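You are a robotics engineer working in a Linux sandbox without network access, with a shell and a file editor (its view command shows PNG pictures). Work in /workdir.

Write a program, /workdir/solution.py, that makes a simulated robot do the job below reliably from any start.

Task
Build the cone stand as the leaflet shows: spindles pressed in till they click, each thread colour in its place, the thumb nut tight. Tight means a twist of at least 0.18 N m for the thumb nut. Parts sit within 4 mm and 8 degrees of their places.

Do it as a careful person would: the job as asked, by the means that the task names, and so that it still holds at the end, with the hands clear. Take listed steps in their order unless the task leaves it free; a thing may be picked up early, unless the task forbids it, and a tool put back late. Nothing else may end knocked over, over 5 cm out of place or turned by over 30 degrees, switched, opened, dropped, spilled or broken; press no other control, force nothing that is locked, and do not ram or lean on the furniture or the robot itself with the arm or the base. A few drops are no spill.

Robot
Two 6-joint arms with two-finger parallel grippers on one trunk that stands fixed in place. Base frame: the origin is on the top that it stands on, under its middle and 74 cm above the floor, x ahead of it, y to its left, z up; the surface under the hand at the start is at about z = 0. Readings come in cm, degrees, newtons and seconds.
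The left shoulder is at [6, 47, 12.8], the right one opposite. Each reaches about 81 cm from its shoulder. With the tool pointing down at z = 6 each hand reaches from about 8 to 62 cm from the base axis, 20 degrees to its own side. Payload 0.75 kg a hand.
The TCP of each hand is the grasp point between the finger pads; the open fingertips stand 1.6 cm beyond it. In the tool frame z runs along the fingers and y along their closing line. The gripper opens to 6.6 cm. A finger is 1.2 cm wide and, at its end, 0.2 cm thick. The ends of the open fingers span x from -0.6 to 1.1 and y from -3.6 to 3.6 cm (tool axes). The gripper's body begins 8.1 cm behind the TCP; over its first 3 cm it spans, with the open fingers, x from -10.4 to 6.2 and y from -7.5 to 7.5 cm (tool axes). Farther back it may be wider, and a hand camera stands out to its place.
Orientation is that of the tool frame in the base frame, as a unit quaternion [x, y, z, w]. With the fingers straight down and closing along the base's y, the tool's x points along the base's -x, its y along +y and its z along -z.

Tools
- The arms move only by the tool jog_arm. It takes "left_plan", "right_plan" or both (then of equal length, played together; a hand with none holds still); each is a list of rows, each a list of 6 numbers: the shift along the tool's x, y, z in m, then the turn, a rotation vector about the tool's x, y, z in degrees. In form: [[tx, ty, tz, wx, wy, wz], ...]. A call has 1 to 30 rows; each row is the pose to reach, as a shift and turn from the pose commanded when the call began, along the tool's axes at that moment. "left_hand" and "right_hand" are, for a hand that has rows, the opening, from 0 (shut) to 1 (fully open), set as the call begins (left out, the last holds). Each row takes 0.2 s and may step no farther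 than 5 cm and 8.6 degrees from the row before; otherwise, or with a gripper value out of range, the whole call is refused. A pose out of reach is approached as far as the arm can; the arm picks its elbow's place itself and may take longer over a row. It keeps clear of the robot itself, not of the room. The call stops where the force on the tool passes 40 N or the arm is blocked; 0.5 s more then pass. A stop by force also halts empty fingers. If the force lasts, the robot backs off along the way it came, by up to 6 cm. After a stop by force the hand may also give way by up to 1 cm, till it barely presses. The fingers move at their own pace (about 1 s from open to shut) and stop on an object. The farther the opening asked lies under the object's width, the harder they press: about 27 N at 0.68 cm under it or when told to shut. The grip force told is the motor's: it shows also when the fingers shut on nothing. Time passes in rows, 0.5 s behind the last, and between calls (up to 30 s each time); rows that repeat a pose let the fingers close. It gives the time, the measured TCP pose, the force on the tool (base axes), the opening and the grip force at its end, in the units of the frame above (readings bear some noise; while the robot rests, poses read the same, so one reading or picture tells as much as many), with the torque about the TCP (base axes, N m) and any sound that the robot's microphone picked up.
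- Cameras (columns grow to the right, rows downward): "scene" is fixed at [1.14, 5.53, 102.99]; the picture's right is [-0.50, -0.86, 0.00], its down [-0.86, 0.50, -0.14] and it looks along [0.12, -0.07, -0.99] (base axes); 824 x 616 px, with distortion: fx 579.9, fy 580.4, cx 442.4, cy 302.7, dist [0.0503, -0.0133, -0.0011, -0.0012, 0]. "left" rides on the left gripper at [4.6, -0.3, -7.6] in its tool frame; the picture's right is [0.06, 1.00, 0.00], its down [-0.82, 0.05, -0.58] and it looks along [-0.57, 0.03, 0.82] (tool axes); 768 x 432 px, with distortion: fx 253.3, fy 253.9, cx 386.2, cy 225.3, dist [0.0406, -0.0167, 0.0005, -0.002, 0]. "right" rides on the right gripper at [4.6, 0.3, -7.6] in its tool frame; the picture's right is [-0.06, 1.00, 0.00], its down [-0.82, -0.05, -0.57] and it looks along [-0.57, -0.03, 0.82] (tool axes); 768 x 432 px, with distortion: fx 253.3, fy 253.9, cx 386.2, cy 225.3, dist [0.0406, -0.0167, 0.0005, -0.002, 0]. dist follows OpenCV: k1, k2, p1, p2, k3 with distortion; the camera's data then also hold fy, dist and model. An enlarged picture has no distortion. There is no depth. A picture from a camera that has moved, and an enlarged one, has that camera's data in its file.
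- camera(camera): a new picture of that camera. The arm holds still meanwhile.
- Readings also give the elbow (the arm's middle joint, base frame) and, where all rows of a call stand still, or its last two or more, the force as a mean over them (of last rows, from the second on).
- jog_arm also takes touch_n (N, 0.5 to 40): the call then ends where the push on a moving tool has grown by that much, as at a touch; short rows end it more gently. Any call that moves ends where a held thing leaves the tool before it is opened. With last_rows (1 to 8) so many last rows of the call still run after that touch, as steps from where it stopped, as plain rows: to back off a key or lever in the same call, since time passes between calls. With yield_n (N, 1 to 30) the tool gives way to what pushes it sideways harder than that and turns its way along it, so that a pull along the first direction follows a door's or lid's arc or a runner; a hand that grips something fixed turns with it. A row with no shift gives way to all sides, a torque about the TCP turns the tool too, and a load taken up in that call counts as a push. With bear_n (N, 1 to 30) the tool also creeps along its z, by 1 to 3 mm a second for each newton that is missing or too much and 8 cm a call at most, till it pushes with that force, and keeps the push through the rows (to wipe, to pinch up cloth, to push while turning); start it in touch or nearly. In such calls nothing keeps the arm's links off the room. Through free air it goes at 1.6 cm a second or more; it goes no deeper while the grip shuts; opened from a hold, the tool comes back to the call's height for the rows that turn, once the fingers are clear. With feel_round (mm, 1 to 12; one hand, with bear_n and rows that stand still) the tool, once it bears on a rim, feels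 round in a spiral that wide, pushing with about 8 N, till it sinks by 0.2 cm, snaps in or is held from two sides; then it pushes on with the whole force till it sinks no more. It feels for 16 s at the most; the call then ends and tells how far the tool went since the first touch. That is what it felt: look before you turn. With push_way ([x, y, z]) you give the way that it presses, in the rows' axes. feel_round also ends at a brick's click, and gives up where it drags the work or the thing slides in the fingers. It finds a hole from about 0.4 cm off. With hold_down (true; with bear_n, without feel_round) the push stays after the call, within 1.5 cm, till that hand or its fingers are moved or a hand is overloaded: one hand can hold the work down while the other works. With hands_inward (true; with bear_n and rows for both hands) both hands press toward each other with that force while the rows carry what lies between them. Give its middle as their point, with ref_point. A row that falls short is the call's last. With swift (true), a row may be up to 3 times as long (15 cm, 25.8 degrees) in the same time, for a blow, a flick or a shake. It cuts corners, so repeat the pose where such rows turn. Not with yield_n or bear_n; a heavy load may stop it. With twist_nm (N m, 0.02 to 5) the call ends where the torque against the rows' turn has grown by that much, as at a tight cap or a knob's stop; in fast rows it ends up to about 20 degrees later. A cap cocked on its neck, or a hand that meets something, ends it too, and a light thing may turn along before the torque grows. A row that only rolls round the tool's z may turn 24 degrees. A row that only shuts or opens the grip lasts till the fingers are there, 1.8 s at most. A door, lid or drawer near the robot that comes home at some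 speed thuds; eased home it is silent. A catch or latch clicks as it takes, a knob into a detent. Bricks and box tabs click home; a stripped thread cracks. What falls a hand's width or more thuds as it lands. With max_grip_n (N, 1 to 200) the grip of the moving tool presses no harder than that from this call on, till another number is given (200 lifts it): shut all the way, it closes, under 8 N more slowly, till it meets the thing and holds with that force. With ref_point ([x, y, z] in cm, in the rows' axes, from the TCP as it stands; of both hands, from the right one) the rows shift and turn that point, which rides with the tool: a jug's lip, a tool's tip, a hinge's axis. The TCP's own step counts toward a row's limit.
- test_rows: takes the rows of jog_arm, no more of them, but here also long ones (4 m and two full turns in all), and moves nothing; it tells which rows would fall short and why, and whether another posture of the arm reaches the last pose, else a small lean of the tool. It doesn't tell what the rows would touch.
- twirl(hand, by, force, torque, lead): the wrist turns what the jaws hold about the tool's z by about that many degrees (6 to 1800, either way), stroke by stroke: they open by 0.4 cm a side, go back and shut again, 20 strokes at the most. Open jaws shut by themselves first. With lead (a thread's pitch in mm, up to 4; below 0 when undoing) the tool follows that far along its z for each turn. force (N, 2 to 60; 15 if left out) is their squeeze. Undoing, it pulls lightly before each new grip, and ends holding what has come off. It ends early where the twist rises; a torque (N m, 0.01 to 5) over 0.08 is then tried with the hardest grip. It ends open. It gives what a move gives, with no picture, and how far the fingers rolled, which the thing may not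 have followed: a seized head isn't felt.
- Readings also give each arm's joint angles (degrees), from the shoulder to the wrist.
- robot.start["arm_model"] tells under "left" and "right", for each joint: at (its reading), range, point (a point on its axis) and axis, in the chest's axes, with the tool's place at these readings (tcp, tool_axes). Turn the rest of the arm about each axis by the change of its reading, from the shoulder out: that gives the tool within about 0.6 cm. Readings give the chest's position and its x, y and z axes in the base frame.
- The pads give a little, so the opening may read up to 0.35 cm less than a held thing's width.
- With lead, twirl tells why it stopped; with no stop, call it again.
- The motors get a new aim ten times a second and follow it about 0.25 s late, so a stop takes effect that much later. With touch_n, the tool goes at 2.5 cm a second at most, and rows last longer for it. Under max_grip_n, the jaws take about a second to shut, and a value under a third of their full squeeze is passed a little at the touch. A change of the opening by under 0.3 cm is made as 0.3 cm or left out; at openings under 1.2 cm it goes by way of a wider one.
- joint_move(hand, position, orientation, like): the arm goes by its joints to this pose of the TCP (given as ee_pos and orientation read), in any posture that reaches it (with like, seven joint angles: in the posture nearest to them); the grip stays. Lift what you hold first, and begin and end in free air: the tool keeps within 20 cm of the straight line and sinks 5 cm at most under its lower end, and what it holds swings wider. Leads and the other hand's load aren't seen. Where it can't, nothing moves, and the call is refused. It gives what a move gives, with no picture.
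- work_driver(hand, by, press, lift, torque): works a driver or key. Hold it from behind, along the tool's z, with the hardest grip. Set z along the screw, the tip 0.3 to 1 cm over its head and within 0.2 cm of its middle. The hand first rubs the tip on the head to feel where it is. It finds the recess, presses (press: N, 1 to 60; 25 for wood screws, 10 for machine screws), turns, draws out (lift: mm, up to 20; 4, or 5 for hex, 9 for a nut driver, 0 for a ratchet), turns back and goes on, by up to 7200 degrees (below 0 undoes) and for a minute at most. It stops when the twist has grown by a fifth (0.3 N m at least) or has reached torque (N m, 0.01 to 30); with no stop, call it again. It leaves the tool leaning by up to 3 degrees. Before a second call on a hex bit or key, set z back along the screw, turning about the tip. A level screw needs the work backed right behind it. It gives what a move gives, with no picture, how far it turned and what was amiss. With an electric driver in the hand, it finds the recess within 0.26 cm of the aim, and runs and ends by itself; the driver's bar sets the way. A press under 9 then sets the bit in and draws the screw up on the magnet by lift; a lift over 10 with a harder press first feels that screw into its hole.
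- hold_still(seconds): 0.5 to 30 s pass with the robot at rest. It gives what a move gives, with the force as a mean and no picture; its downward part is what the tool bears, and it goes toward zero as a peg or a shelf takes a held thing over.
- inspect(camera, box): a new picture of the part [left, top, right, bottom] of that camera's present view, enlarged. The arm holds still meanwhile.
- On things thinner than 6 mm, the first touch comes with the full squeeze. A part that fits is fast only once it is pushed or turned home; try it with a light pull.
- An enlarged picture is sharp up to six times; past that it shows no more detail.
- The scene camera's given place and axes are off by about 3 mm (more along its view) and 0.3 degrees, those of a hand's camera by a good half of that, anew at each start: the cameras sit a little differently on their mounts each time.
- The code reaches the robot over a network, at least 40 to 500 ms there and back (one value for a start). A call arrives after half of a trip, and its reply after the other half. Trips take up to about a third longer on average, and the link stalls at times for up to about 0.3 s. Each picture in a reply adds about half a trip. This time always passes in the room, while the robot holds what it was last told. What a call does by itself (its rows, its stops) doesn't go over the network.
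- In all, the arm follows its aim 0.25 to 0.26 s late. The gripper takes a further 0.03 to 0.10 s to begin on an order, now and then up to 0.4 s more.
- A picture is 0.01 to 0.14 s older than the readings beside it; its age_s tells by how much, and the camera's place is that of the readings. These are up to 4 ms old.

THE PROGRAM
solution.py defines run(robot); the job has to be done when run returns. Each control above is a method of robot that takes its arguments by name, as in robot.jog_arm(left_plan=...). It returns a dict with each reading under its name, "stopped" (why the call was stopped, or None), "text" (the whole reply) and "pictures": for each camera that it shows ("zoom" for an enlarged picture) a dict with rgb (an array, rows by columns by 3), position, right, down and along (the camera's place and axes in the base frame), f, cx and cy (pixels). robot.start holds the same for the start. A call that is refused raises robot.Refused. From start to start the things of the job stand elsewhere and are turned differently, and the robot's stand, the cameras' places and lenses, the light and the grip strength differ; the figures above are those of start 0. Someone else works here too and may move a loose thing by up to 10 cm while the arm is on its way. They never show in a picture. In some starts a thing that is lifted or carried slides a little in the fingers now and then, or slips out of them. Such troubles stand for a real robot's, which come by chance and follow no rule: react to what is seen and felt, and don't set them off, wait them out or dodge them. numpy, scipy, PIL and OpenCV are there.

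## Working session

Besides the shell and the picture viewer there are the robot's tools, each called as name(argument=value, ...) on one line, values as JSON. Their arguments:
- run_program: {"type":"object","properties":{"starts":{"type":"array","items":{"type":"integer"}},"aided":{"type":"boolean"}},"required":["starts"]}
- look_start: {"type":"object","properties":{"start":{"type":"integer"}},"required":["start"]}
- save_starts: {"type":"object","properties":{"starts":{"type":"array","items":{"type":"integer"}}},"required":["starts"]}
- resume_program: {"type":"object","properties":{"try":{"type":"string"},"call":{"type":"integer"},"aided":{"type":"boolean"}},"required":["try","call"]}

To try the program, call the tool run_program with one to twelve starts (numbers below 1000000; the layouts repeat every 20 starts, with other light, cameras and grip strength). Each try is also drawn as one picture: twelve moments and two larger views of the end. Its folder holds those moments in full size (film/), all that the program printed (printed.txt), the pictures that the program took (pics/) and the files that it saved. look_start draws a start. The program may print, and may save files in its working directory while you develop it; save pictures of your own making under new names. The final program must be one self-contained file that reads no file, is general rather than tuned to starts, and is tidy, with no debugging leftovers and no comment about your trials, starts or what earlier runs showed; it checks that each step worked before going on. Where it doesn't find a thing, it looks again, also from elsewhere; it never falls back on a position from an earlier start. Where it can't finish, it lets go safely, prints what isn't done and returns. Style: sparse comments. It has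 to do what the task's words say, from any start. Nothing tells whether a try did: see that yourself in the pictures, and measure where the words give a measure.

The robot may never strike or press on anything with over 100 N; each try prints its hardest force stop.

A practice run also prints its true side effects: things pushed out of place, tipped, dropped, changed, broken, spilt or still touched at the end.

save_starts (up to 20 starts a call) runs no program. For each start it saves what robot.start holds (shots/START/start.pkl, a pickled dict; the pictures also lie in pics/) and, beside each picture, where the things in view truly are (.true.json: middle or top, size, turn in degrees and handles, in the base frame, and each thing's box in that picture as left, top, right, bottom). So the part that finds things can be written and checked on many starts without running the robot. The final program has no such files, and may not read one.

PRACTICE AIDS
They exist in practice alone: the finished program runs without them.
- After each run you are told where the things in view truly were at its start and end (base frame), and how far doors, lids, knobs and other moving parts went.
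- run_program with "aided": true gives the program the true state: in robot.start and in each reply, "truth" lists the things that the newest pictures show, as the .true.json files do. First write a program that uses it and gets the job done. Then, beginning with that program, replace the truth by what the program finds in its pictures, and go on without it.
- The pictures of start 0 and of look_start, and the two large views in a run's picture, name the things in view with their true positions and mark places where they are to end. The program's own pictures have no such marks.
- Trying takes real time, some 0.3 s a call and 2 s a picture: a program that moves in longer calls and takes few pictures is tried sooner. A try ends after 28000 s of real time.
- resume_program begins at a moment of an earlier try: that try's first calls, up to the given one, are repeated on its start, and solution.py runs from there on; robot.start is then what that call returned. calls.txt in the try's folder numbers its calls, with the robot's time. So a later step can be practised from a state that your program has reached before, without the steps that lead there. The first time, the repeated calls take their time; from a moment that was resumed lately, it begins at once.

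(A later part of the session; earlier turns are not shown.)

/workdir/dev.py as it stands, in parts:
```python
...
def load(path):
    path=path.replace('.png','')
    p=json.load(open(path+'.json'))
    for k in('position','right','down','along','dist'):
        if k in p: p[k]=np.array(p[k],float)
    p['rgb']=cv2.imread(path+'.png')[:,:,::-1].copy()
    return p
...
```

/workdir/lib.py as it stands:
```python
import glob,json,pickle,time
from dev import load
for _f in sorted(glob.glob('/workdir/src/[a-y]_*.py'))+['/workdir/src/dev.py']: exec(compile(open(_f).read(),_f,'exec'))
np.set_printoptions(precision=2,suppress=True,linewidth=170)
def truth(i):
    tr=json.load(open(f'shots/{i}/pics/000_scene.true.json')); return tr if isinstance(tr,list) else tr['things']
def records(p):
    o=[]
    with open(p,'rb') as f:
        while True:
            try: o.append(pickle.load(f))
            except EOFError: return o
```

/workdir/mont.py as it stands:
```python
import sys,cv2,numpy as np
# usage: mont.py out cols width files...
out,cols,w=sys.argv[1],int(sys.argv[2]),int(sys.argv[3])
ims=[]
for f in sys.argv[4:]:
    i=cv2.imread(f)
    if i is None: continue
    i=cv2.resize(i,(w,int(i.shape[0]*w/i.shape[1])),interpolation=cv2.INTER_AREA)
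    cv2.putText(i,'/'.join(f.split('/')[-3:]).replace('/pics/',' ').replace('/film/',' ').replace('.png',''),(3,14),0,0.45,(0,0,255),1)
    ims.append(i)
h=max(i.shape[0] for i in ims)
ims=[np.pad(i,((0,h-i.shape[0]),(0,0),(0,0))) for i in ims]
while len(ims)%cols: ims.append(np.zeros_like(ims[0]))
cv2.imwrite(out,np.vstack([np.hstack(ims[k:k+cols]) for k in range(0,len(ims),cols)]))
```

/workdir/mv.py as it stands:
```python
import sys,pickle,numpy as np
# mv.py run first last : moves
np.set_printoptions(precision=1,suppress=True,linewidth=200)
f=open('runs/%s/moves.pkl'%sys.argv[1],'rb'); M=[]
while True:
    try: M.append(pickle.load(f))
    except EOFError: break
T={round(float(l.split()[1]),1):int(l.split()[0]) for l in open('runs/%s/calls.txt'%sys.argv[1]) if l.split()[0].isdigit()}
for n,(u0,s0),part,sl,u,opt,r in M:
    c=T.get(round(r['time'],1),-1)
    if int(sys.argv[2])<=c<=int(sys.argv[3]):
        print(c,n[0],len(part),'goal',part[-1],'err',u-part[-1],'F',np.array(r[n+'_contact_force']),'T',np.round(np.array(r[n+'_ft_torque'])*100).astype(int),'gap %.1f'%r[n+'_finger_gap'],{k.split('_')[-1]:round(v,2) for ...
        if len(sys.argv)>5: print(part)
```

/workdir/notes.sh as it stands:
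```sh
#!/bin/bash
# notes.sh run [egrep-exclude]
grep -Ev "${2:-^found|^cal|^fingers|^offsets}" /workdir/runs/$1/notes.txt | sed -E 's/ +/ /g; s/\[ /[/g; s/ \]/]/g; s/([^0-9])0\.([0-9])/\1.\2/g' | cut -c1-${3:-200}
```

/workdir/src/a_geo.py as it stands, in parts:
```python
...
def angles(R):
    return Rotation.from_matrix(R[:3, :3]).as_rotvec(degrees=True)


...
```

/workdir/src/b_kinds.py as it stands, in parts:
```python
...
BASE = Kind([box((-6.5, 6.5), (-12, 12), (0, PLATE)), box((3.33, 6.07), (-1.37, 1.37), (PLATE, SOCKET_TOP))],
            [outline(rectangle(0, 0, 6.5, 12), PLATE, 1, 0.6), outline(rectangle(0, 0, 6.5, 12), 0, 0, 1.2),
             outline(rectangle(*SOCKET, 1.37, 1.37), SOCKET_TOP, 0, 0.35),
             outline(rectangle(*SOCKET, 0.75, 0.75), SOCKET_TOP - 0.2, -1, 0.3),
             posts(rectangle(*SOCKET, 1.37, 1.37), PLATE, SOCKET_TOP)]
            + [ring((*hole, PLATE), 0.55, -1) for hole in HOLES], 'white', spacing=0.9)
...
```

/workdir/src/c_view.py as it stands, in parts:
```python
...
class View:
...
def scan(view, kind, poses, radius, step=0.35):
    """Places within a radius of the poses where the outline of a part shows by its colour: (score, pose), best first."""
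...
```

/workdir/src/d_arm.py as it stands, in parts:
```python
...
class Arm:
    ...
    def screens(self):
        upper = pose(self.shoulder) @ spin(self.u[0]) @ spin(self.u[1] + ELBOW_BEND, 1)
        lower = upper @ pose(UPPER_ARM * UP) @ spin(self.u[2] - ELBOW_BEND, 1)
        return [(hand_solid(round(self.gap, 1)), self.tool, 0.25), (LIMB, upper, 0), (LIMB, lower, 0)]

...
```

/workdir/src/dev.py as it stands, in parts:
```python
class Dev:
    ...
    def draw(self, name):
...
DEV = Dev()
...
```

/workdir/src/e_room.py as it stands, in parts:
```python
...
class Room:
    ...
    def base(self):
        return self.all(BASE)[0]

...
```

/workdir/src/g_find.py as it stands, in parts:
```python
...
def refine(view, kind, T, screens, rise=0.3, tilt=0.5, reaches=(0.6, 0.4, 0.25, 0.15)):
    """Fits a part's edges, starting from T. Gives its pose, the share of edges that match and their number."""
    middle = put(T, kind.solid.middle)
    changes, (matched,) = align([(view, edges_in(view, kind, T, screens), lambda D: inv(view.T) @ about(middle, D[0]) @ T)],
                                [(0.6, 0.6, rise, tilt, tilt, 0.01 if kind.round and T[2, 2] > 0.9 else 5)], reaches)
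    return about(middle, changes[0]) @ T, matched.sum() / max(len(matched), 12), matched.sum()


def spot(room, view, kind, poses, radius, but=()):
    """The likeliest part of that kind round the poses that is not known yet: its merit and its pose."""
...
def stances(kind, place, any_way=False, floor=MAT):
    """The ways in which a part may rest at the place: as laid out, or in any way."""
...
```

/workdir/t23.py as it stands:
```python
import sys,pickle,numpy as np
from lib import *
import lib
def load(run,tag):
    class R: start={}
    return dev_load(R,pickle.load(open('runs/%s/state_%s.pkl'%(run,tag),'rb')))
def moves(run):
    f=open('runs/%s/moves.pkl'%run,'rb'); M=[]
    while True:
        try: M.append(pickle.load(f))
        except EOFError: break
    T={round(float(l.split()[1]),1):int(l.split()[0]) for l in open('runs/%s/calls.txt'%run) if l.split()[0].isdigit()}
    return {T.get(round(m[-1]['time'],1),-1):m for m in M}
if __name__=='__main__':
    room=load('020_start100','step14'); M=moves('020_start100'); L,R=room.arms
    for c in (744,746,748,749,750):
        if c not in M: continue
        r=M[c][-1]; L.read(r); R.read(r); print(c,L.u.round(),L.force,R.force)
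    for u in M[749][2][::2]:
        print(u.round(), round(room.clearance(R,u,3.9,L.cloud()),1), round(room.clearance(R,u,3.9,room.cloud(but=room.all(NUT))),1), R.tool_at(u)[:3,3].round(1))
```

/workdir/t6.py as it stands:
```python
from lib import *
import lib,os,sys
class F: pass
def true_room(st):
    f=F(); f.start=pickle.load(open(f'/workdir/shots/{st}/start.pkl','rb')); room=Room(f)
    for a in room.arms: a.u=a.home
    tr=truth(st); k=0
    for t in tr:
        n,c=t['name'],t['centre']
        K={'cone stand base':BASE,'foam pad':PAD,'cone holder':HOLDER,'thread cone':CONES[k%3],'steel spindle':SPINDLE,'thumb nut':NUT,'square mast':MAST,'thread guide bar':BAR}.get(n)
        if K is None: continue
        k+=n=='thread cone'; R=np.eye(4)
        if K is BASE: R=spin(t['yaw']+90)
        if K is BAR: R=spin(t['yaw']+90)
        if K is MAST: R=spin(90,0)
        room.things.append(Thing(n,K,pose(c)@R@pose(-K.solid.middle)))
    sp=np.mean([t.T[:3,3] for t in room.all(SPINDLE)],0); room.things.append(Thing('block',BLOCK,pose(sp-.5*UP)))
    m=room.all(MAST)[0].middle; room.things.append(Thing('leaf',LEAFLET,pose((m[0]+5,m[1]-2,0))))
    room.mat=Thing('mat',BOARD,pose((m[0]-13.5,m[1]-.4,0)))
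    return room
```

```bash
cd /workdir; R=runs/021_start119/pics; python3 mont.py /tmp/m.png 3 600 $(ls $R/20*_zoom.png | tail -5) $R/221_left.png; cat mock.py | head -150
```

```text
# rough offline stand-in for the robot: flow checks only.  mock.py START [first step] [drop=N ...]
from t6 import *
import lib
Arm.aim=lambda s,u,slack:s.forward(u)
COL={'white':(215,210,200),'steel':(170,165,160),'black':(35,35,35),'red':(170,40,45),'yellow':(190,160,50),'blue':(45,70,150),'teal':(40,120,115),'wood':(190,140,80),'grey':(115,120,128)}
@lru_cache(None)
def faces(solid):
    o=[]
    for pl in solid.planes:
        pts=solid.corners[((solid.corners@pl[:,:3].T+pl[:,3]).max(1)<.01)]
        for p in np.unique(pl.round(3),axis=0):
            f=pts[abs(pts@p[:3]+p[3])<.03]
            if len(f)>2: o.append((p,f))
    return o
def disc(c,r): return (np.r_[0,0,1,-c[2]-.01],lathe((0,r))+c)
def sq(c,r): return (np.r_[0,0,1,-c[2]-.01],box((-r,r),(-r,r),(0,))+c)
DECAL={BASE:[disc(np.r_[h,PLATE],.55) for h in HOLES]+[sq(np.r_[SOCKET,SOCKET_TOP],.75)],PAD:[disc(UP,.6)],HOLDER:[disc(4.5*UP,.58)],NUT:[disc(1.5*UP,.41)],**{c:[disc(9.6*UP,.9)] for c in CONES}}
class Mock:
    class Refused(Exception): pass
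    def __init__(s,st,drops):
        s.w=true_room(st); s.st=pickle.load(open(f'/workdir/shots/{st}/start.pkl','rb')); s.t=0; s.drops=drops; s.picks=0; s.turned=0; s.rng=np.random.default_rng(st)
        for t in s.w.things:
            if t.kind is LEAFLET: t.T=pose((s.w.mat.middle[0]+20,s.w.mat.middle[1],0))
        s.A={a.name:a for a in s.w.arms}; s.C={}
        for a in s.w.arms: a.gap=6.6; s.C[a.name]=a.tool
        s.start=s.reply(); s.start['pictures']={n:s.pic(n) for n in ('left','right')}
    def reply(s,text='',stopped=None):
        r={'chest position':s.st['chest position'],'time':s.t,'text':text,'stopped':stopped}
        for n,a in s.A.items(): r.update({n+'_ee_pos':a.tool[:3,3],n+'_orientation':Rotation.from_matrix(a.tool[:3,:3]).as_quat(),n+'_finger_gap':a.gap,n+'_contact_force':(0,0,0),n+'_ft_torque':(0,0,0),n+'_grasp_force':0})
        return r
    def pic(s,n,b=None):
        p=dict(s.st['pictures'][n]); H,W=p['rgb'].shape[:2]; T=View(p).T
        if n!='scene': T=s.A[n].tool@s.mount(n)
        f,cx,cy=p['f'],p['cx'],p['cy']
        if b: k=W/(b[2]-b[0]); f,cx,cy=f*k,(cx-b[0])*k,(cy-b[1])*k
        im=np.full((H,W,3),(185,145,95),np.float32); Z=np.full((H,W),1e4,np.float32); X,Y=np.meshgrid((np.arange(W)-cx)/f,(np.arange(H)-cy)/f)
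        items=[(faces(t.kind.solid),t.T,(255,255,255) if t.kind is PAD else COL[t.kind.tone]) for t in s.w.things+[s.w.mat]]+[(DECAL[t.kind],t.T,(12,12,12)) for t in s.w.things if t.kind in DECAL]
        items+=[(faces(FING(round(a.gap,1))),a.tool,(25,25,25)) for a in s.w.arms]
        for fs,M,c in items:
            N=inv(T)@M
            for pl,pts in fs:
                P=put(N,pts); nn=N[:3,:3]@pl[:3]; d=pl[3]-nn@N[:3,3]
                if d<=0 or P[:,2].max()<.5: continue
                if P[:,2].min()<.5:
                    P=np.vstack([p_ for p_ in P if p_[2]>=.5]+[a+(b_-a)*(.5-a[2])/(b_[2]-a[2]) for a in P for b_ in P if a[2]<.5<b_[2]])
                uv=P[:,:2]/P[:,2:]*f+(cx,cy); lo=np.clip(uv.min(0),0,(W,H)).astype(int); hi=np.clip(uv.max(0)+2,0,(W,H)).astype(int)
                if (hi<=lo).any(): continue
                m=np.zeros((hi-lo)[::-1],np.uint8); cv2.fillConvexPoly(m,cv2.convexHull((np.clip(uv-lo,-3e4,3e4)*16).astype(np.int32)),1,8,4); sl=np.s_[lo[1]:hi[1],lo[0]:hi[0]]
                z=-d/np.minimum(nn[0]*X[sl]+nn[1]*Y[sl]+nn[2],-1e-4); m=(m>0)&(z<Z[sl]); Z[sl][m]=z[m]
                im[sl][m]=np.array(c)*(.72+.3*(M[:3,:3]@pl[:3])@unit((.5,.25,.8)))
        return dict(rgb=np.clip(im+s.rng.normal(0,1.5,im.shape),0,255).astype(np.uint8),position=T[:3,3],right=T[:3,0],down=T[:3,1],along=T[:3,2],f=f,cx=cx,cy=cy)
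    def mount(s,n): return s.A[n].mount
    def camera(s,camera): return {**s.reply(),'pictures':{camera:s.pic(camera)}}
    def inspect(s,camera,box): return {**s.reply(),'pictures':{'zoom':s.pic(camera,box)}}
    def seat(s,t):
        B=s.w.base.T; L=put(inv(B),t.T[:3,3]); K=t.kind
        z={SPINDLE:SPINDLE_FOOT,PAD:PLATE,MAST:PLATE,BAR:PLATE+SHAFT,NUT:PLATE+TENON+max(THREAD-s.turned/3600,0)}.get(K,PLATE+1)
        for h in ([SOCKET] if K in (MAST,BAR,NUT) else HOLES):
            if norm(L[:2]-h)<(.45 if L[2]>z+(3 if K is MAST else 1.1) else 1.3) and t.T[2,2]>.9: return put(B,(*h,z))
    def land(s,t):
        p=s.seat(t)
        if p is not None: t.T=pose(p,spin(heading_of(t.T[:3,0])))
        else: t.T=raised(t.T,MAT-t.corners[:,2].min())
    def jog_arm(s,left_plan=None,right_plan=None,left_hand=None,right_hand=None,twist_nm=None,**k):
        n='left' if left_plan else 'right'; rows=np.array(left_plan or right_plan); hand=left_hand if left_plan else right_hand; a=s.A[n]; s.t+=.2*len(rows)+1; text=''
        D=[nudge(r*(100,100,100,1,1,1)) for r in rows]
        for A,B in zip([np.eye(4)]+D,D):
            if norm(A[:3,3]-B[:3,3])>5 or norm(angles(inv(A)@B))>8.6: raise s.Refused('step')
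        if hand is not None:
            if hand==0 and not a.held:
                P=put(a.tool,PINCH); t=min((t for t in s.w.things if t.kind is not BASE),key=lambda t:t.kind.solid.distance(t.T,P[None])-(t.kind is NUT))
                a.gap=0
                if t.kind.solid.distance(t.T,P[None])<.7:
                    a.held,a.grasp=t,inv(t.T)@a.tool; s.picks+=1; s.moves=0
                    a.gap=min(grips(t.kind),key=lambda g:norm(put(g.T,PINCH)-put(a.grasp,PINCH))).width-.05
            elif hand>0:
                if a.held: s.land(a.held); a.held=None
                a.gap=hand*6.6
        C0=s.C[n]
        for d in D:
            old=a.tool; s.C[n]=C0@d; a.u=a.inverse(s.C[n]); a.follow(); t=a.held
            if t:
                p=s.seat(t); lift=p[2]-t.T[2,3] if p is not None else MAT-t.corners[:,2].min() if t.kind is not SPINDLE or t.T[2,2]<.9 else 0
                if lift>0:
                    a.u=a.inverse(raised(s.C[n],lift)); a.follow()
                    if t.kind is SPINDLE and p is not None: text='heard: click'
                if twist_nm:
                    s.turned-=angles(a.tool@inv(old))[2]
                    if s.turned>2700: s.C[n]=a.tool; return s.reply('','twist')
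                s.moves+=1
                if s.picks in s.drops and s.moves>s.drops[s.picks]:
                    del s.drops[s.picks]; a.held=None; a.gap=0; s.C[n]=a.tool
                    for _ in range(99):
                        P=t.middle+s.rng.normal(0,4,3); on=s.w.base.kind.solid.distance(s.w.base.T,(P*(1,1,0)+UP)[None])<-.5
                        t.T=resting(t.kind,P,s.rng.uniform(0,360),bool(t.kind.flanks) and t.kind is not NUT,MAT+PLATE*on)
                        if t.kind.solid.distance(t.T,s.w.cloud(but=[t])+(0,0,-.15))>.1: break
                    print('DROP',t.name,t.middle,t.T[:3,2],on); return s.reply('','the held thing left the tool')
            else:
                c=min(hand_solid(round(a.gap,1)).distance(a.tool,s.w.cloud()),9) if len(D)>6 and a.gap>0 else 9
                if c<-.3: print('HIT',n,round(c,1),a.tool[:3,3],DEV.calls)
        return s.reply(text)
@lru_cache(None)
def FING(gap): return Solid([(FINGER[:12]+(0,gap/2,0))*(1,side,1) for side in (-1,1)],9)
if __name__=='__main__':
    st=int(sys.argv[1]); m=Mock(st,{int(x.split(':')[0]):int(x.split(':')[1]) for x in sys.argv[2:]}); d='/tmp/m%d'%st; os.system('rm -rf %s; mkdir %s'%(d,d)); os.chdir(d)
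    lib.fit_fingers=lambda *a:None; DEV.shot=DEV.shot if os.environ.get('SHOT') else lambda *a:None; DEV.keep=lambda *a:None; t0=time.time()
    dev_guard(run)(m); print(st,'calls',DEV.calls,'sim %.0f cpu %.0f'%(m.t,time.time()-t0))
```

View /tmp/m.png

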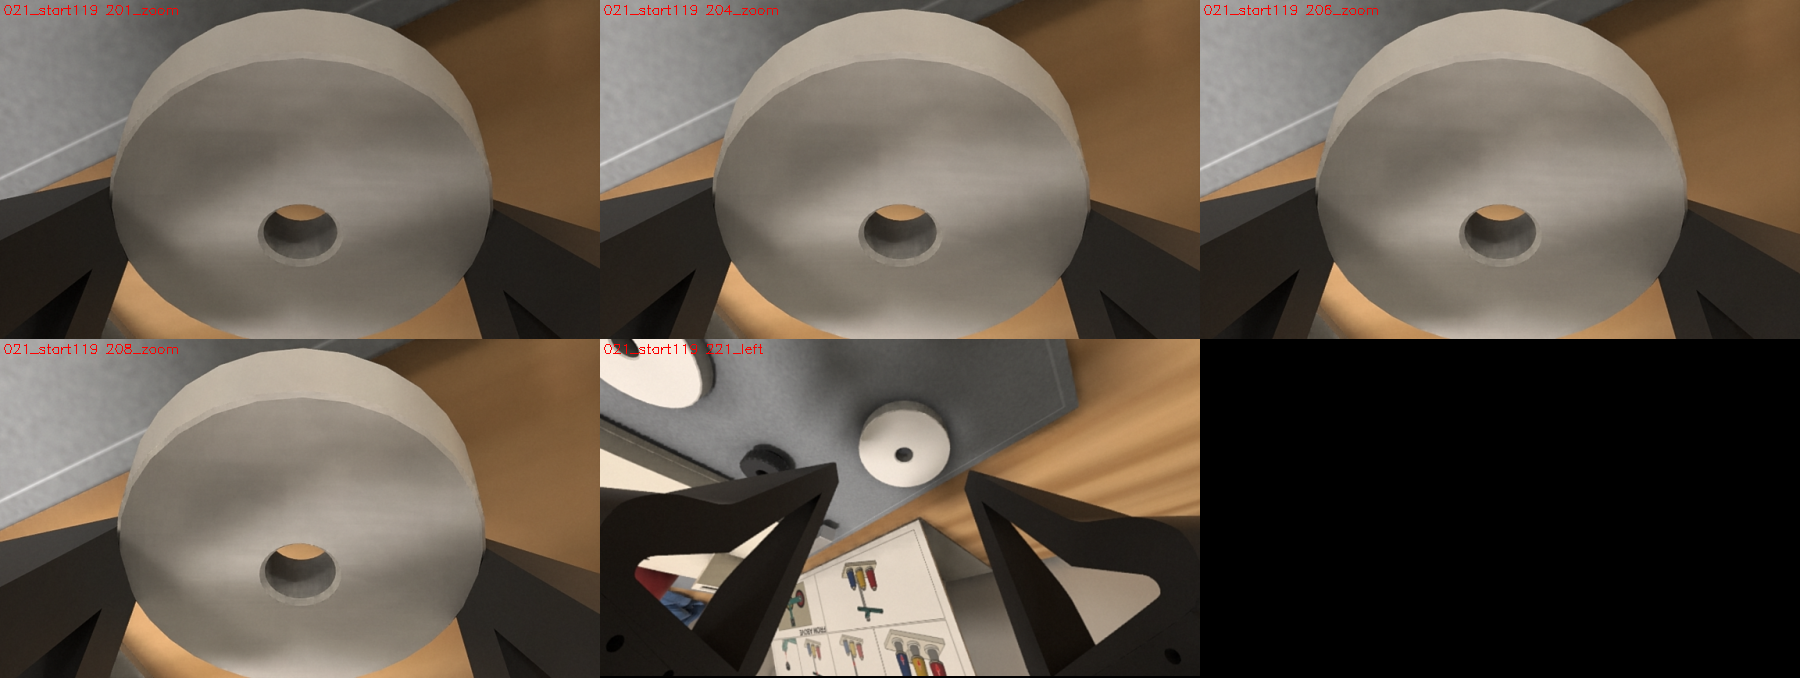

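```bash
cd /workdir; ls runs/020_start111/pics | head -8; cat dev.py; cat > t24.py <<'E'
from t6 import *
os.chdir('/workdir'); tr=true_room(111)
v=View(load('runs/020_start111/pics/'+sorted(f for f in os.listdir('runs/020_start111/pics') if 'scene.png' in f)[1][:-4]))
os.chdir('/tmp/w')
room=tr; base=room.base; room.things=[]; room.mat=None
for T in stances(BASE,(26,0)):
    s=scan(v,BASE,[T],42,.6); print([(round(a,2),b[:2,3].round(1)) for a,b in s[:4]])
print(base.T[:3,3],angles(base.T)); print(refine(v,BASE,base.T,room.screens())[1:]); DEV.draw('/tmp/o')
print(spot(room,v,BASE,stances(BASE,(26,0)),42),DEV.cands)
E
python3 t24.py
```

```text
000_left.json
000_left.png
000_right.json
000_right.png
000_scene.json
000_scene.png
004_scene.json
004_scene.png
import json,cv2,numpy as np,pickle,glob
np.set_printoptions(precision=2,suppress=True,linewidth=160)
def load(path):
    path=path.replace('.png','')
    p=json.load(open(path+'.json'))
    for k in('position','right','down','along','dist'):
        if k in p: p[k]=np.array(p[k],float)
    p['rgb']=cv2.imread(path+'.png')[:,:,::-1].copy()
    return p
def bp(p,u,v,z):
    d=p['along']+p['right']*(u-p['cx'])/p['f']+p['down']*(v-p['cy'])/p.get('fy',p['f'])
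    return p['position']+d*(z-p['position'][2])/d[2]
def hgt(p,xy,u,v):
    d=p['along']+p['right']*(u-p['cx'])/p['f']+p['down']*(v-p['cy'])/p.get('fy',p['f'])
    s=(np.array(xy[:2])-p['position'][:2])@d[:2]/(d[:2]@d[:2])
    return p['position'][2]+s*d[2]
[(np.float32(0.71), array([27.2, -1.2])), (np.float32(0.63), array([-14.8,  31.2])), (np.float32(0.6), array([-14.8,  41.4])), (np.float32(0.58), array([30.2, 15. ]))]
[(np.float32(0.75), array([26.6, -1.2])), (np.float32(0.66), array([-14.8,  25.2])), (np.float32(0.66), array([11. , -1.2])), (np.float32(0.66), array([-14.8,  28.2]))]
[25.9 -0.7  0.6] [0. 0. 1.]
(np.float64(0.9169960474308301), np.int64(232))
(np.float64(0.5317962051851476), array([[ 1.  , -0.02,  0.  , 27.04],
       [ 0.02,  1.  ,  0.  , -1.52],
       [-0.  , -0.  ,  1.  ,  0.41],
       [ 0.  ,  0.  ,  0.  ,  1.  ]])) [0.53 0.53 0.49 0.48 0.47 0.45]
```

```bash
cd /workdir; X='gauge|trim|^left_|^right_|^chest|^time|watch|stops so far|explore|^again|TRUE'; ./notes.sh 020_start118 "$X" 150 | grep -B10 "TROUBLE Lost('the foam" | head -14; ./notes.sh 020_start118 "$X" 150 | head -16 | tail -8;  ./notes.sh 020_start100 "$X" 150 | grep -B5 -A4 "missed the cone"; ./notes.sh 020_start100 "$X" 150 | sed -n '/STATE step12/,/STATE step13/p' | grep -v sunk | head -30
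```

```text
 !! left call 165 heard: snap
 press 26. -1.18 [-.14 .02] Fz 20.1
CLICK True
SEATED? spindle .67 [-.01 -0. -0.] [.19 -.77 -0.]
STATE step2 call 170 time 283.1
plan foam pad left 1.36 6.6 tilt 0. at [0. 0. .95] [-30.78 .07 133.65 -1.27 41.76 -.91]
locate foam pad .95 [.64 .93] moved [.09 -.01 -.25] z .28 free 7.73 [-0. -.08 .08]
grip foam pad 5.83 5.6 [-.04 .55 -.17] 4.6
SEATED? foam pad .01 [-0. 0. 0.] [-0. 0. 0.]
SEATED? foam pad .03 [-0. 0. -0.] [-0. -0. 0.]
TROUBLE Lost('the foam pad is not where it was') call 190
cal left -50 25 .22 54 [2.76 -1.03 -.74] [3.47 -.22 -1.97]
cal left -25 15 .82 192 [.93 3.67 -1.16] [-8.44 -1.93 2.6]
offsets left [3.63 3.28 -3.74 -1.9 2.61 5.96] [-1.7 .89 .15]
TROUBLE Trouble('the left camera does not find the base') call 9
found base .86 [26.82 -.95 3.27] .27 [.86 .59 .46]
found leaflet .94 [51.52 -3.19 13.02] .06 [.94 .63 .54]
found guide bar .94 [12.9 -1.12 1.17] -179.75 [.94 .77 .45]
found foam pad .95 [31.29 33.09 1.03] .04 [.95 .88 .59]
 !! right call 258 right hand out of reach, approached as far as the arm can: row 2 (row 2: the arm would meet the robot's body; short by .8 cm and .0
 !! right call 259 right hand out of reach, approached as far as the arm can: row 1 (row 1: the arm would meet the robot's body; short by 2.7 cm and 1
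 !! right call 260 right hand out of reach, approached as far as the arm can: row 1 (row 1: the arm would meet the robot's body; short by 2.7 cm and 1
 !! right call 261 right hand out of reach, approached as far as the arm can: row 1 (row 1: the arm would meet the robot's body; short by 2.7 cm and 1
grip cone holder 0. 2.9 [-.12 .3 -2.6] 23.7
TROUBLE Trouble('the fingers missed the cone holder') call 264
plan cone holder right 1.81 5.1 tilt 20. at [0. 0. 3.2] [71.73 -.11 130.24 28.75 47.32 -95.49]
locate cone holder .97 [.77 .71] moved [-.33 .52 .12] z .7 free .82 [-.03 .02 -.12]
grip cone holder 3.16 2.9 [-.09 .1 .03] 31.7
lined cone holder [.75 .87 .9 .79] [.23 -.16 .19] [-.26 .92 -.23] release .3
STATE step12 call 536 time 800.5
stopover guide bar [-9. -27. 1.2] -90.
plan guide bar right 11.29 4. tilt 50. at [-6.4 6.8 1.2] [68.91 6.37 143.5 142.98 21.82 -156.01]
locate guide bar .78 [.46 .87] moved [-.05 4.22 -.1] z .51 free 1.27 [.04 -3.3 .86]
grip guide bar 1.71 1.8 [-.17 -.02 -.04] 31.8
plan guide bar right 7.56 4.8 tilt 28. at [0. 0. 1.17] [70. 1.18 136.95 -6.69 67.68 165.36]
locate guide bar .8 [.84 .84] moved [-.45 .15 .07] z .67 free .86 [.02 .08 .06]
grip guide bar 2.49 2.6 [-.05 .04 .05] 32.3
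lined guide bar [0. .86 .85] [.6 .83 -.05] [1.09 .09 -.77] release 0.
 is in .89 -1.19 [.3 .46] .77
lined guide bar [0. .85 .91] [.31 .01 -.21] [-.47 -.82 .53] release 0.
 is in .9 -1.06 [.11 .15] .96
 is in .86 -1.04 [-.01 .01] 1.69
SEATED? guide bar .92 [.01 -.01 .2] [-.12 -4.02 -.04]
STATE step13 call 678 time 999.8
```

```bash
cd /workdir; X='gauge|^left_|^right_|^chest|^time|watch|stops so far|explore|^again|TRUE'; python3 mv.py 020_start118 172 182;  ./notes.sh 020_start118 "$X" 150 | grep -E "^(found base|cal|fingers|offs)" | head -20; ./notes.sh 020_start100 "$X" 170 | grep -B12 "missed the cone" | head -9; python3 mv.py 020_start100 254 262; R=runs/020_start118; ls $R/f0[01]*foam*; python3 mont.py /tmp/m.png 3 640 $(ls $R/f0*_foampad* | head -1) $(ls $R/f0*gaugefoam*_0.jpg | head -1) $(ls $R/pics/*_left.png | sed -n 2,5p)
```

```text
172 l 13 goal [-29.9  -6.6 128.4  -1.5  54.3  -0.7] err [-0.7 -0.5 -0.3 -0.1  0.4 -0.3] F [ 2.6 -2.4  0.1] T [ 1 -7 -7] gap 6.6 {'hand': 1.0} 
174 l 5 goal [-27.   -2.2 131.9  -7.5  46.1   6.5] err [ 0.2  0.4 -0.1  0.1 -0.  -0.1] F [ 1.  -1.6  2. ] T [8 2 0] gap 6.6 {} 
175 l 5 goal [-27.6   1.2 133.2  -8.2  41.3   7.1] err [ 0.4 -0.2 -0.   0.1  0.2  0. ] F [-2.8  2.5 16.9] T [67  7 20] gap 6.6 {} 
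176 l 2 goal [-27.1   1.1 133.1  -9.1  41.6   8.1] err [ 0.1 -0.1  0.1  0.5 -0.1 -0.1] F [-2.2  6.  18.5] T [81 -4 25] gap 6.6 {} 
177 l 2 goal [-27.    1.  133.2  -9.4  41.6   8.5] err [ 0.2 -0.1  0.   0.5 -0.  -0.1] F [-4.1  8.6 20.6] T [ 93 -26  16] gap 6.6 {} 
178 l 2 goal [-26.8   1.  133.3  -9.8  41.5   8.9] err [ 0.3 -0.1  0.   0.4 -0.  -0.3] F [-3.7  9.7 22.7] T [108  -9  28] gap 6.6 {} 
179 l 3 goal [-26.5   0.9 133.3  -9.4  41.5   8.6] err [ 0.7  0.1 -0.1 -0.1  0.   0.7] F [-2.3 12.  17.4] T [ 73 -23   8] gap 5.8 {'n': 6, 'hand': 0.0} 
180 l 6 goal [-25.8  -3.9 130.5  -8.1  49.1   7.3] err [-1.8  0.1  0.2 -1.2 -0.5 -0. ] F [-0.1  0.6 -2.6] T [-3 -4  4] gap 3.3 {} 
181 r 16 goal [ 12. -25. 105.   0.  85.   0.] err [ 0.   0.3 -0.4 -0.2 -0.1  0.1] F [2.4 1.1 2.3] T [-5 -5  2] gap 6.6 {} 
182 l 20 goal [-70.4  35.9  53.9   2.   88.4 -28.3] err [ 0.3  0.3 -0.3 -0.4  0.   0. ] F [-3.   8.2 -1.9] T [-4  4 -7] gap 0.0 {} 
found base .86 [26.8 -.92 3.12] .27 [.86 .6 .53]
fingers left [.14 .04 -.5] 1.
cal left 0 15 .51 130 [.36 -1.91 1.82] [9.18 .01 -2.26]
cal left -50 25 .22 54 [2.76 -1.03 -.74] [3.47 -.22 -1.97]
cal left -25 15 .82 192 [.93 3.67 -1.16] [-8.44 -1.93 2.6]
offsets left [3.63 3.28 -3.74 -1.9 2.61 5.96] [-1.7 .89 .15]
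found base .86 [26.82 -.95 3.27] .27 [.86 .59 .46]
fingers left [.14 .04 -.5] 1.
cal left 0 15 .94 239 [.27 .91 .4] [-1.04 .35 -.41]
cal left 0 42 .87 196 [-.19 .29 .06] [-.14 -.16 -.05]
cal left -50 25 .84 204 [.26 0. -.19] [-.09 -.08 -.01]
cal left -25 15 .83 193 [.09 -.04 .04] [.03 -.06 -.09]
offsets left [1.09 -.13 .3 -1.88 .8 3.7] [.69 1.16 .36]
fingers right [.11 .12 -.45] 1.
cal right 0 15 .88 207 [1.04 .82 .43] [-.74 2.12 -.83]
cal right -50 25 .87 206 [-.01 .19 .08] [-.87 .5 .19]
cal right -25 15 .84 196 [.05 -.01 -.01] [-.02 .39 -.01]
offsets right [.11 1.3 -2.03 1.23 2.43 .89] [1.2 .34 .1]
locate cone holder .93 [.66 .72] moved [.26 -.21 -.23] z .35 free .9 [-.02 .07 -.21]
 !! right call 256 right hand out of reach, approached as far as the arm can: row 4 (row 4: the arm would meet the robot's body; short by .6 cm and .0 degrees)
 trim [.14 .09 -.58] [.47 -.48 -.19]
 !! right call 257 right hand out of reach, approached as far as the arm can: row 1 (row 1: the arm would meet the robot's body; short by .6 cm and 1.0 degrees)
 !! right call 258 right hand out of reach, approached as far as the arm can: row 2 (row 2: the arm would meet the robot's body; short by .8 cm and .0 degrees)
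 trim [-.03 .82 -2.62] [.47 -.51 -.03]
 !! right call 259 right hand out of reach, approached as far as the arm can: row 1 (row 1: the arm would meet the robot's body; short by 2.7 cm and 1.0 degrees)
 trim [-.03 .82 -2.62] [.47 -.51 -.03]
 !! right call 260 right hand out of reach, approached as far as the arm can: row 1 (row 1: the arm would meet the robot's body; short by 2.7 cm and 1.0 degrees)
254 r 12 goal [ 13.9 -37.6 150.8  22.9  66.5 -99.1] err [-0.9 -0.6  0.   0.4  0.8 -0.7] F [1.8 0.1 0.9] T [5 3 5] gap 5.1 {'hand': 0.77} 
256 r 4 goal [  14.6  -31.5  155.    26.3   57.4 -103.3] err [ 0.2 -0.8 -0.9 -0.9  2.1  1.3] F [ 1.2 -1.7  1.8] T [-3  6  4] gap 5.1 {} 
257 r 2 goal [  14.8  -30.1  154.1   25.9   58.4 -103. ] err [ 0.  -2.3  0.1 -0.4  1.   1.1] F [ 0.8 -0.7  3. ] T [-10  11   2] gap 5.1 {} 
258 r 6 goal [  17.4  -27.6  157.5   28.4   50.7 -104. ] err [-2.6 -4.8 -3.3 -3.   8.7  2.1] F [ 0.4 -0.1  2.6] T [-9 14  5] gap 5.1 {} 
259 r 2 goal [  17.4  -27.6  157.5   28.4   50.7 -104. ] err [-2.6 -4.8 -3.3 -3.   8.7  2.1] F [1.3 0.2 3.7] T [-9 11  3] gap 5.1 {} 
260 r 2 goal [  17.4  -27.6  157.5   28.4   50.7 -104. ] err [-2.6 -4.8 -3.2 -3.   8.7  2.1] F [ 1.  -0.8  2.4] T [-11  13   6] gap 5.1 {} 
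261 r 2 goal [  17.4  -27.6  157.5   28.4   50.7 -104. ] err [-2.6 -4.8 -3.2 -3.   8.7  2.1] F [1.6 0.  2.6] T [-10  16   6] gap 5.1 {} 
262 r 3 goal [  14.8  -32.4  154.3   25.5   59.4 -101.9] err [-0.4  0.1  0.3  0.4 -0.1 -1.3] F [1.4 0.7 1.6] T [-8 -6 -4] gap 0.0 {'n': 200, 'hand': 0.0} 
runs/020_start118/f015_foampad_0.jpg
runs/020_start118/f016_gaugefoampad_0.jpg
runs/020_start118/f016_gaugefoampad_1.jpg
runs/020_start118/f017_gaugefoampad_0.jpg
runs/020_start118/f017_gaugefoampad_1.jpg
runs/020_start118/f017_gaugefoampad_2.jpg
runs/020_start118/f018_foampad_0.jpg
runs/020_start118/f019_gaugefoampad_0.jpg
runs/020_start118/f019_gaugefoampad_1.jpg
```

View /tmp/m.png

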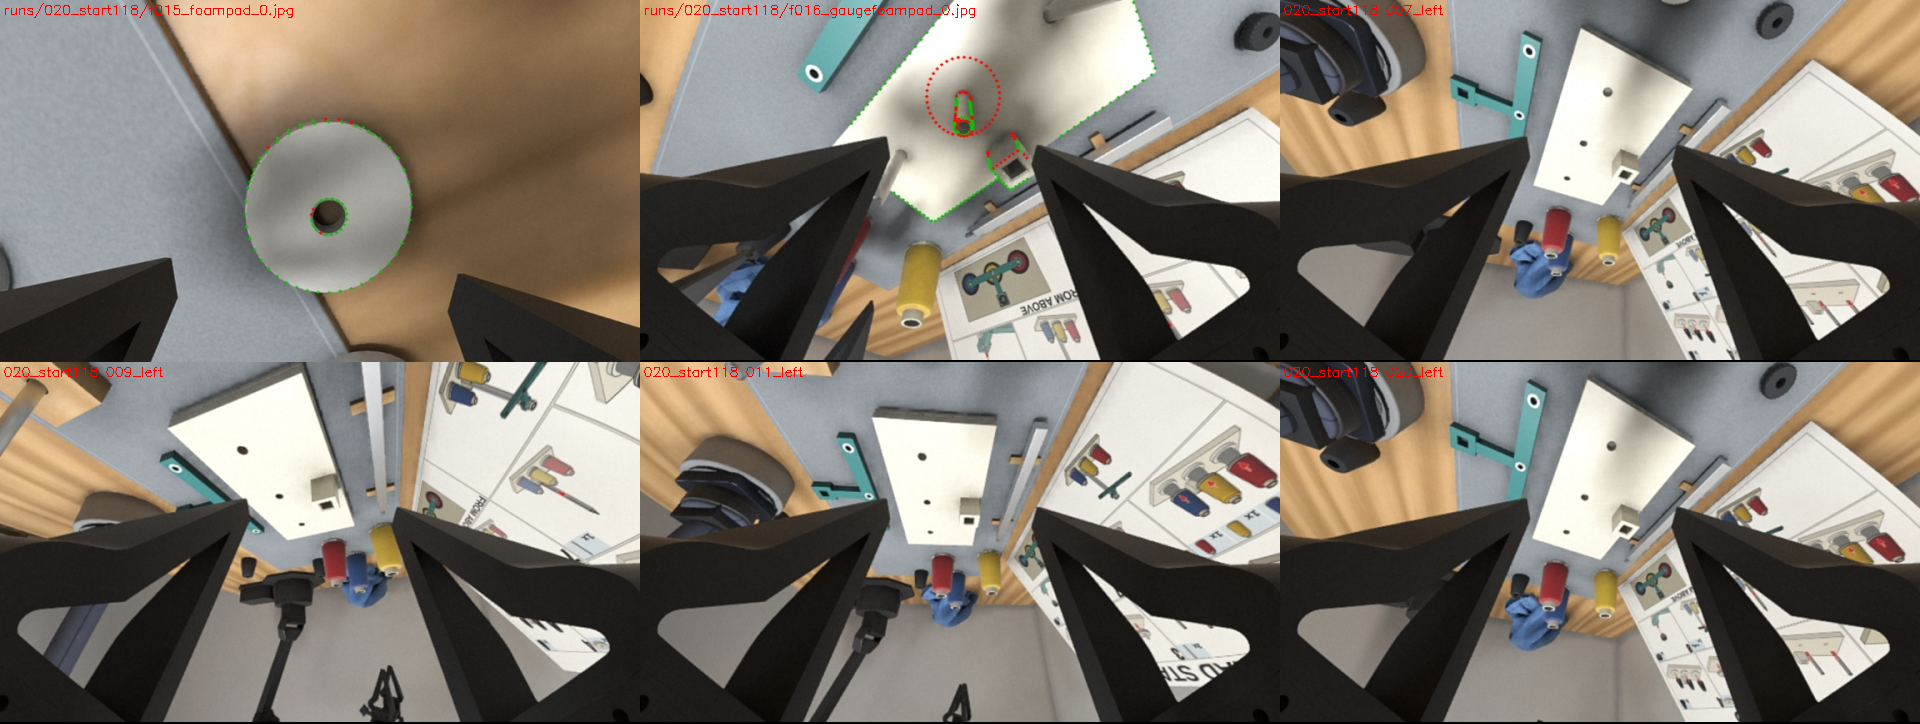

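```bash
cd /workdir; ls runs/020_start103/pics | sed -E 's/^[0-9]+//' | sort | uniq -c; ls runs/020_start103/pics | tail -32 | grep png | tr '\n' ' '; cat runs/020_start103/pics/$(ls runs/020_start103/pics | grep zoom.json | tail -1); echo; tail -42 runs/020_start103/calls.txt | awk '{printf "%s:%s ", $1,$4}'; cat ed.py mk.sh mn.sh; python3 - <<E
from t23 import *
M=moves('020_start103'); c=max(M); print(M[c][-1].keys()); print(M[c][-1].get('truth',[])[:2])
E
```

```text
     35 _left.json
     35 _left.png
      9 _right.json
      9 _right.png
     15 _scene.json
     15 _scene.png
     34 _zoom.json
     34 _zoom.png
380_scene.png 382_zoom.png 384_zoom.png 385_left.png 387_scene.png 389_left.png 391_left.png 392_scene.png 394_zoom.png 396_zoom.png 397_left.png 399_scene.png 401_left.png 403_left.png 405_left.png 406_scene.png {"position": [27.77, 22.03, 13.35], "right": [0.4952, 0.8688, 0.0022], "down": [0.5193, -0.298, 0.801], "along": [0.6965, -0.3954, -0.5988], "f": 534.6, "cx": 392.9, "cy": 467.9, "age_s": 0.035}
326:jog_arm 327:jog_arm 328:inspect 329:camera 330:jog_arm 331:jog_arm 332:camera 333:camera 334:jog_arm 335:inspect 336:jog_arm 337:inspect 338:camera 339:jog_arm 340:camera 341:camera 342:jog_arm 343:inspect 344:jog_arm 345:inspect 346:camera 347:jog_arm 348:camera 349:jog_arm 350:camera 351:jog_arm 352:camera 353:camera 354:jog_arm 355:inspect 356:jog_arm 357:inspect 358:camera 359:jog_arm 360:camera 361:jog_arm 362:camera 363:jog_arm 364:camera 365:jog_arm 366:camera 367:camera def sub(f,a,b,n=1):
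    f='src/'+f+'.py'; s=open(f).read(); assert a in s,(f,a); open(f,'w').write(s.replace(a,b,n))
def cut(f,a,b,new):
    f='src/'+f+'.py'; s=open(f).read(); i=s.index(a); j=s.index(b,i) if b else len(s); open(f,'w').write(s[:i]+new+s[j:])
#!/bin/bash
# mk.sh "0" "117 3:4" ... two at a time
printf '%s\n' "$@" | xargs -P2 -I{} bash -c 'a="{}"; s=${a%% *}; SHOT=$SHOT timeout 540 python3 mock.py $a > /tmp/o$s 2>&1'
for a in "$@"; do s=${a%% *}; cut -c1-150 /tmp/o$s | head -12; grep -E 'TROUBLE|CRASH|stopover' /tmp/m$s/notes.txt | cut -c1-150; grep STATE /tmp/m$s/notes.txt | tail -1; done
#!/bin/bash
grep -v '!!' /tmp/m$1/notes.txt | sed -E 's/ +/ /g; s/\[ /[/g; s/ \]/]/g; s/([^0-9])0\.([0-9])/\1.\2/g'
dict_keys(['stopped', 'text', 'time', 'left_ee_pos', 'left_orientation', 'left_contact_force', 'left_ft_torque', 'left_finger_gap', 'left_grasp_force', 'left_joint angles', 'left_elbow', 'right_ee_pos', 'right_orientation', 'right_contact_force', 'right_ft_torque', 'right_finger_gap', 'right_grasp_force', 'right_joint angles', 'right_elbow', "left joints allow a turn about the tool's z of", 'chest position', 'chest axes', 'truth'])
[{'name': 'cone stand base', 'centre': [36.2, -2.2, 3.3], 'size': [24.0, 13.0, 5.4], 'yaw': -90.0, 'tilt': 0, 'foot_top_z': [0.6, 6.0]}, {'name': 'foam pad', 'centre': [37.8, -5.9, 3.1], 'size': [5.6, 5.3, 1.0], 'yaw': -28.0, 'tilt': 180, 'foot_top_z': [2.6, 3.6]}]
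```

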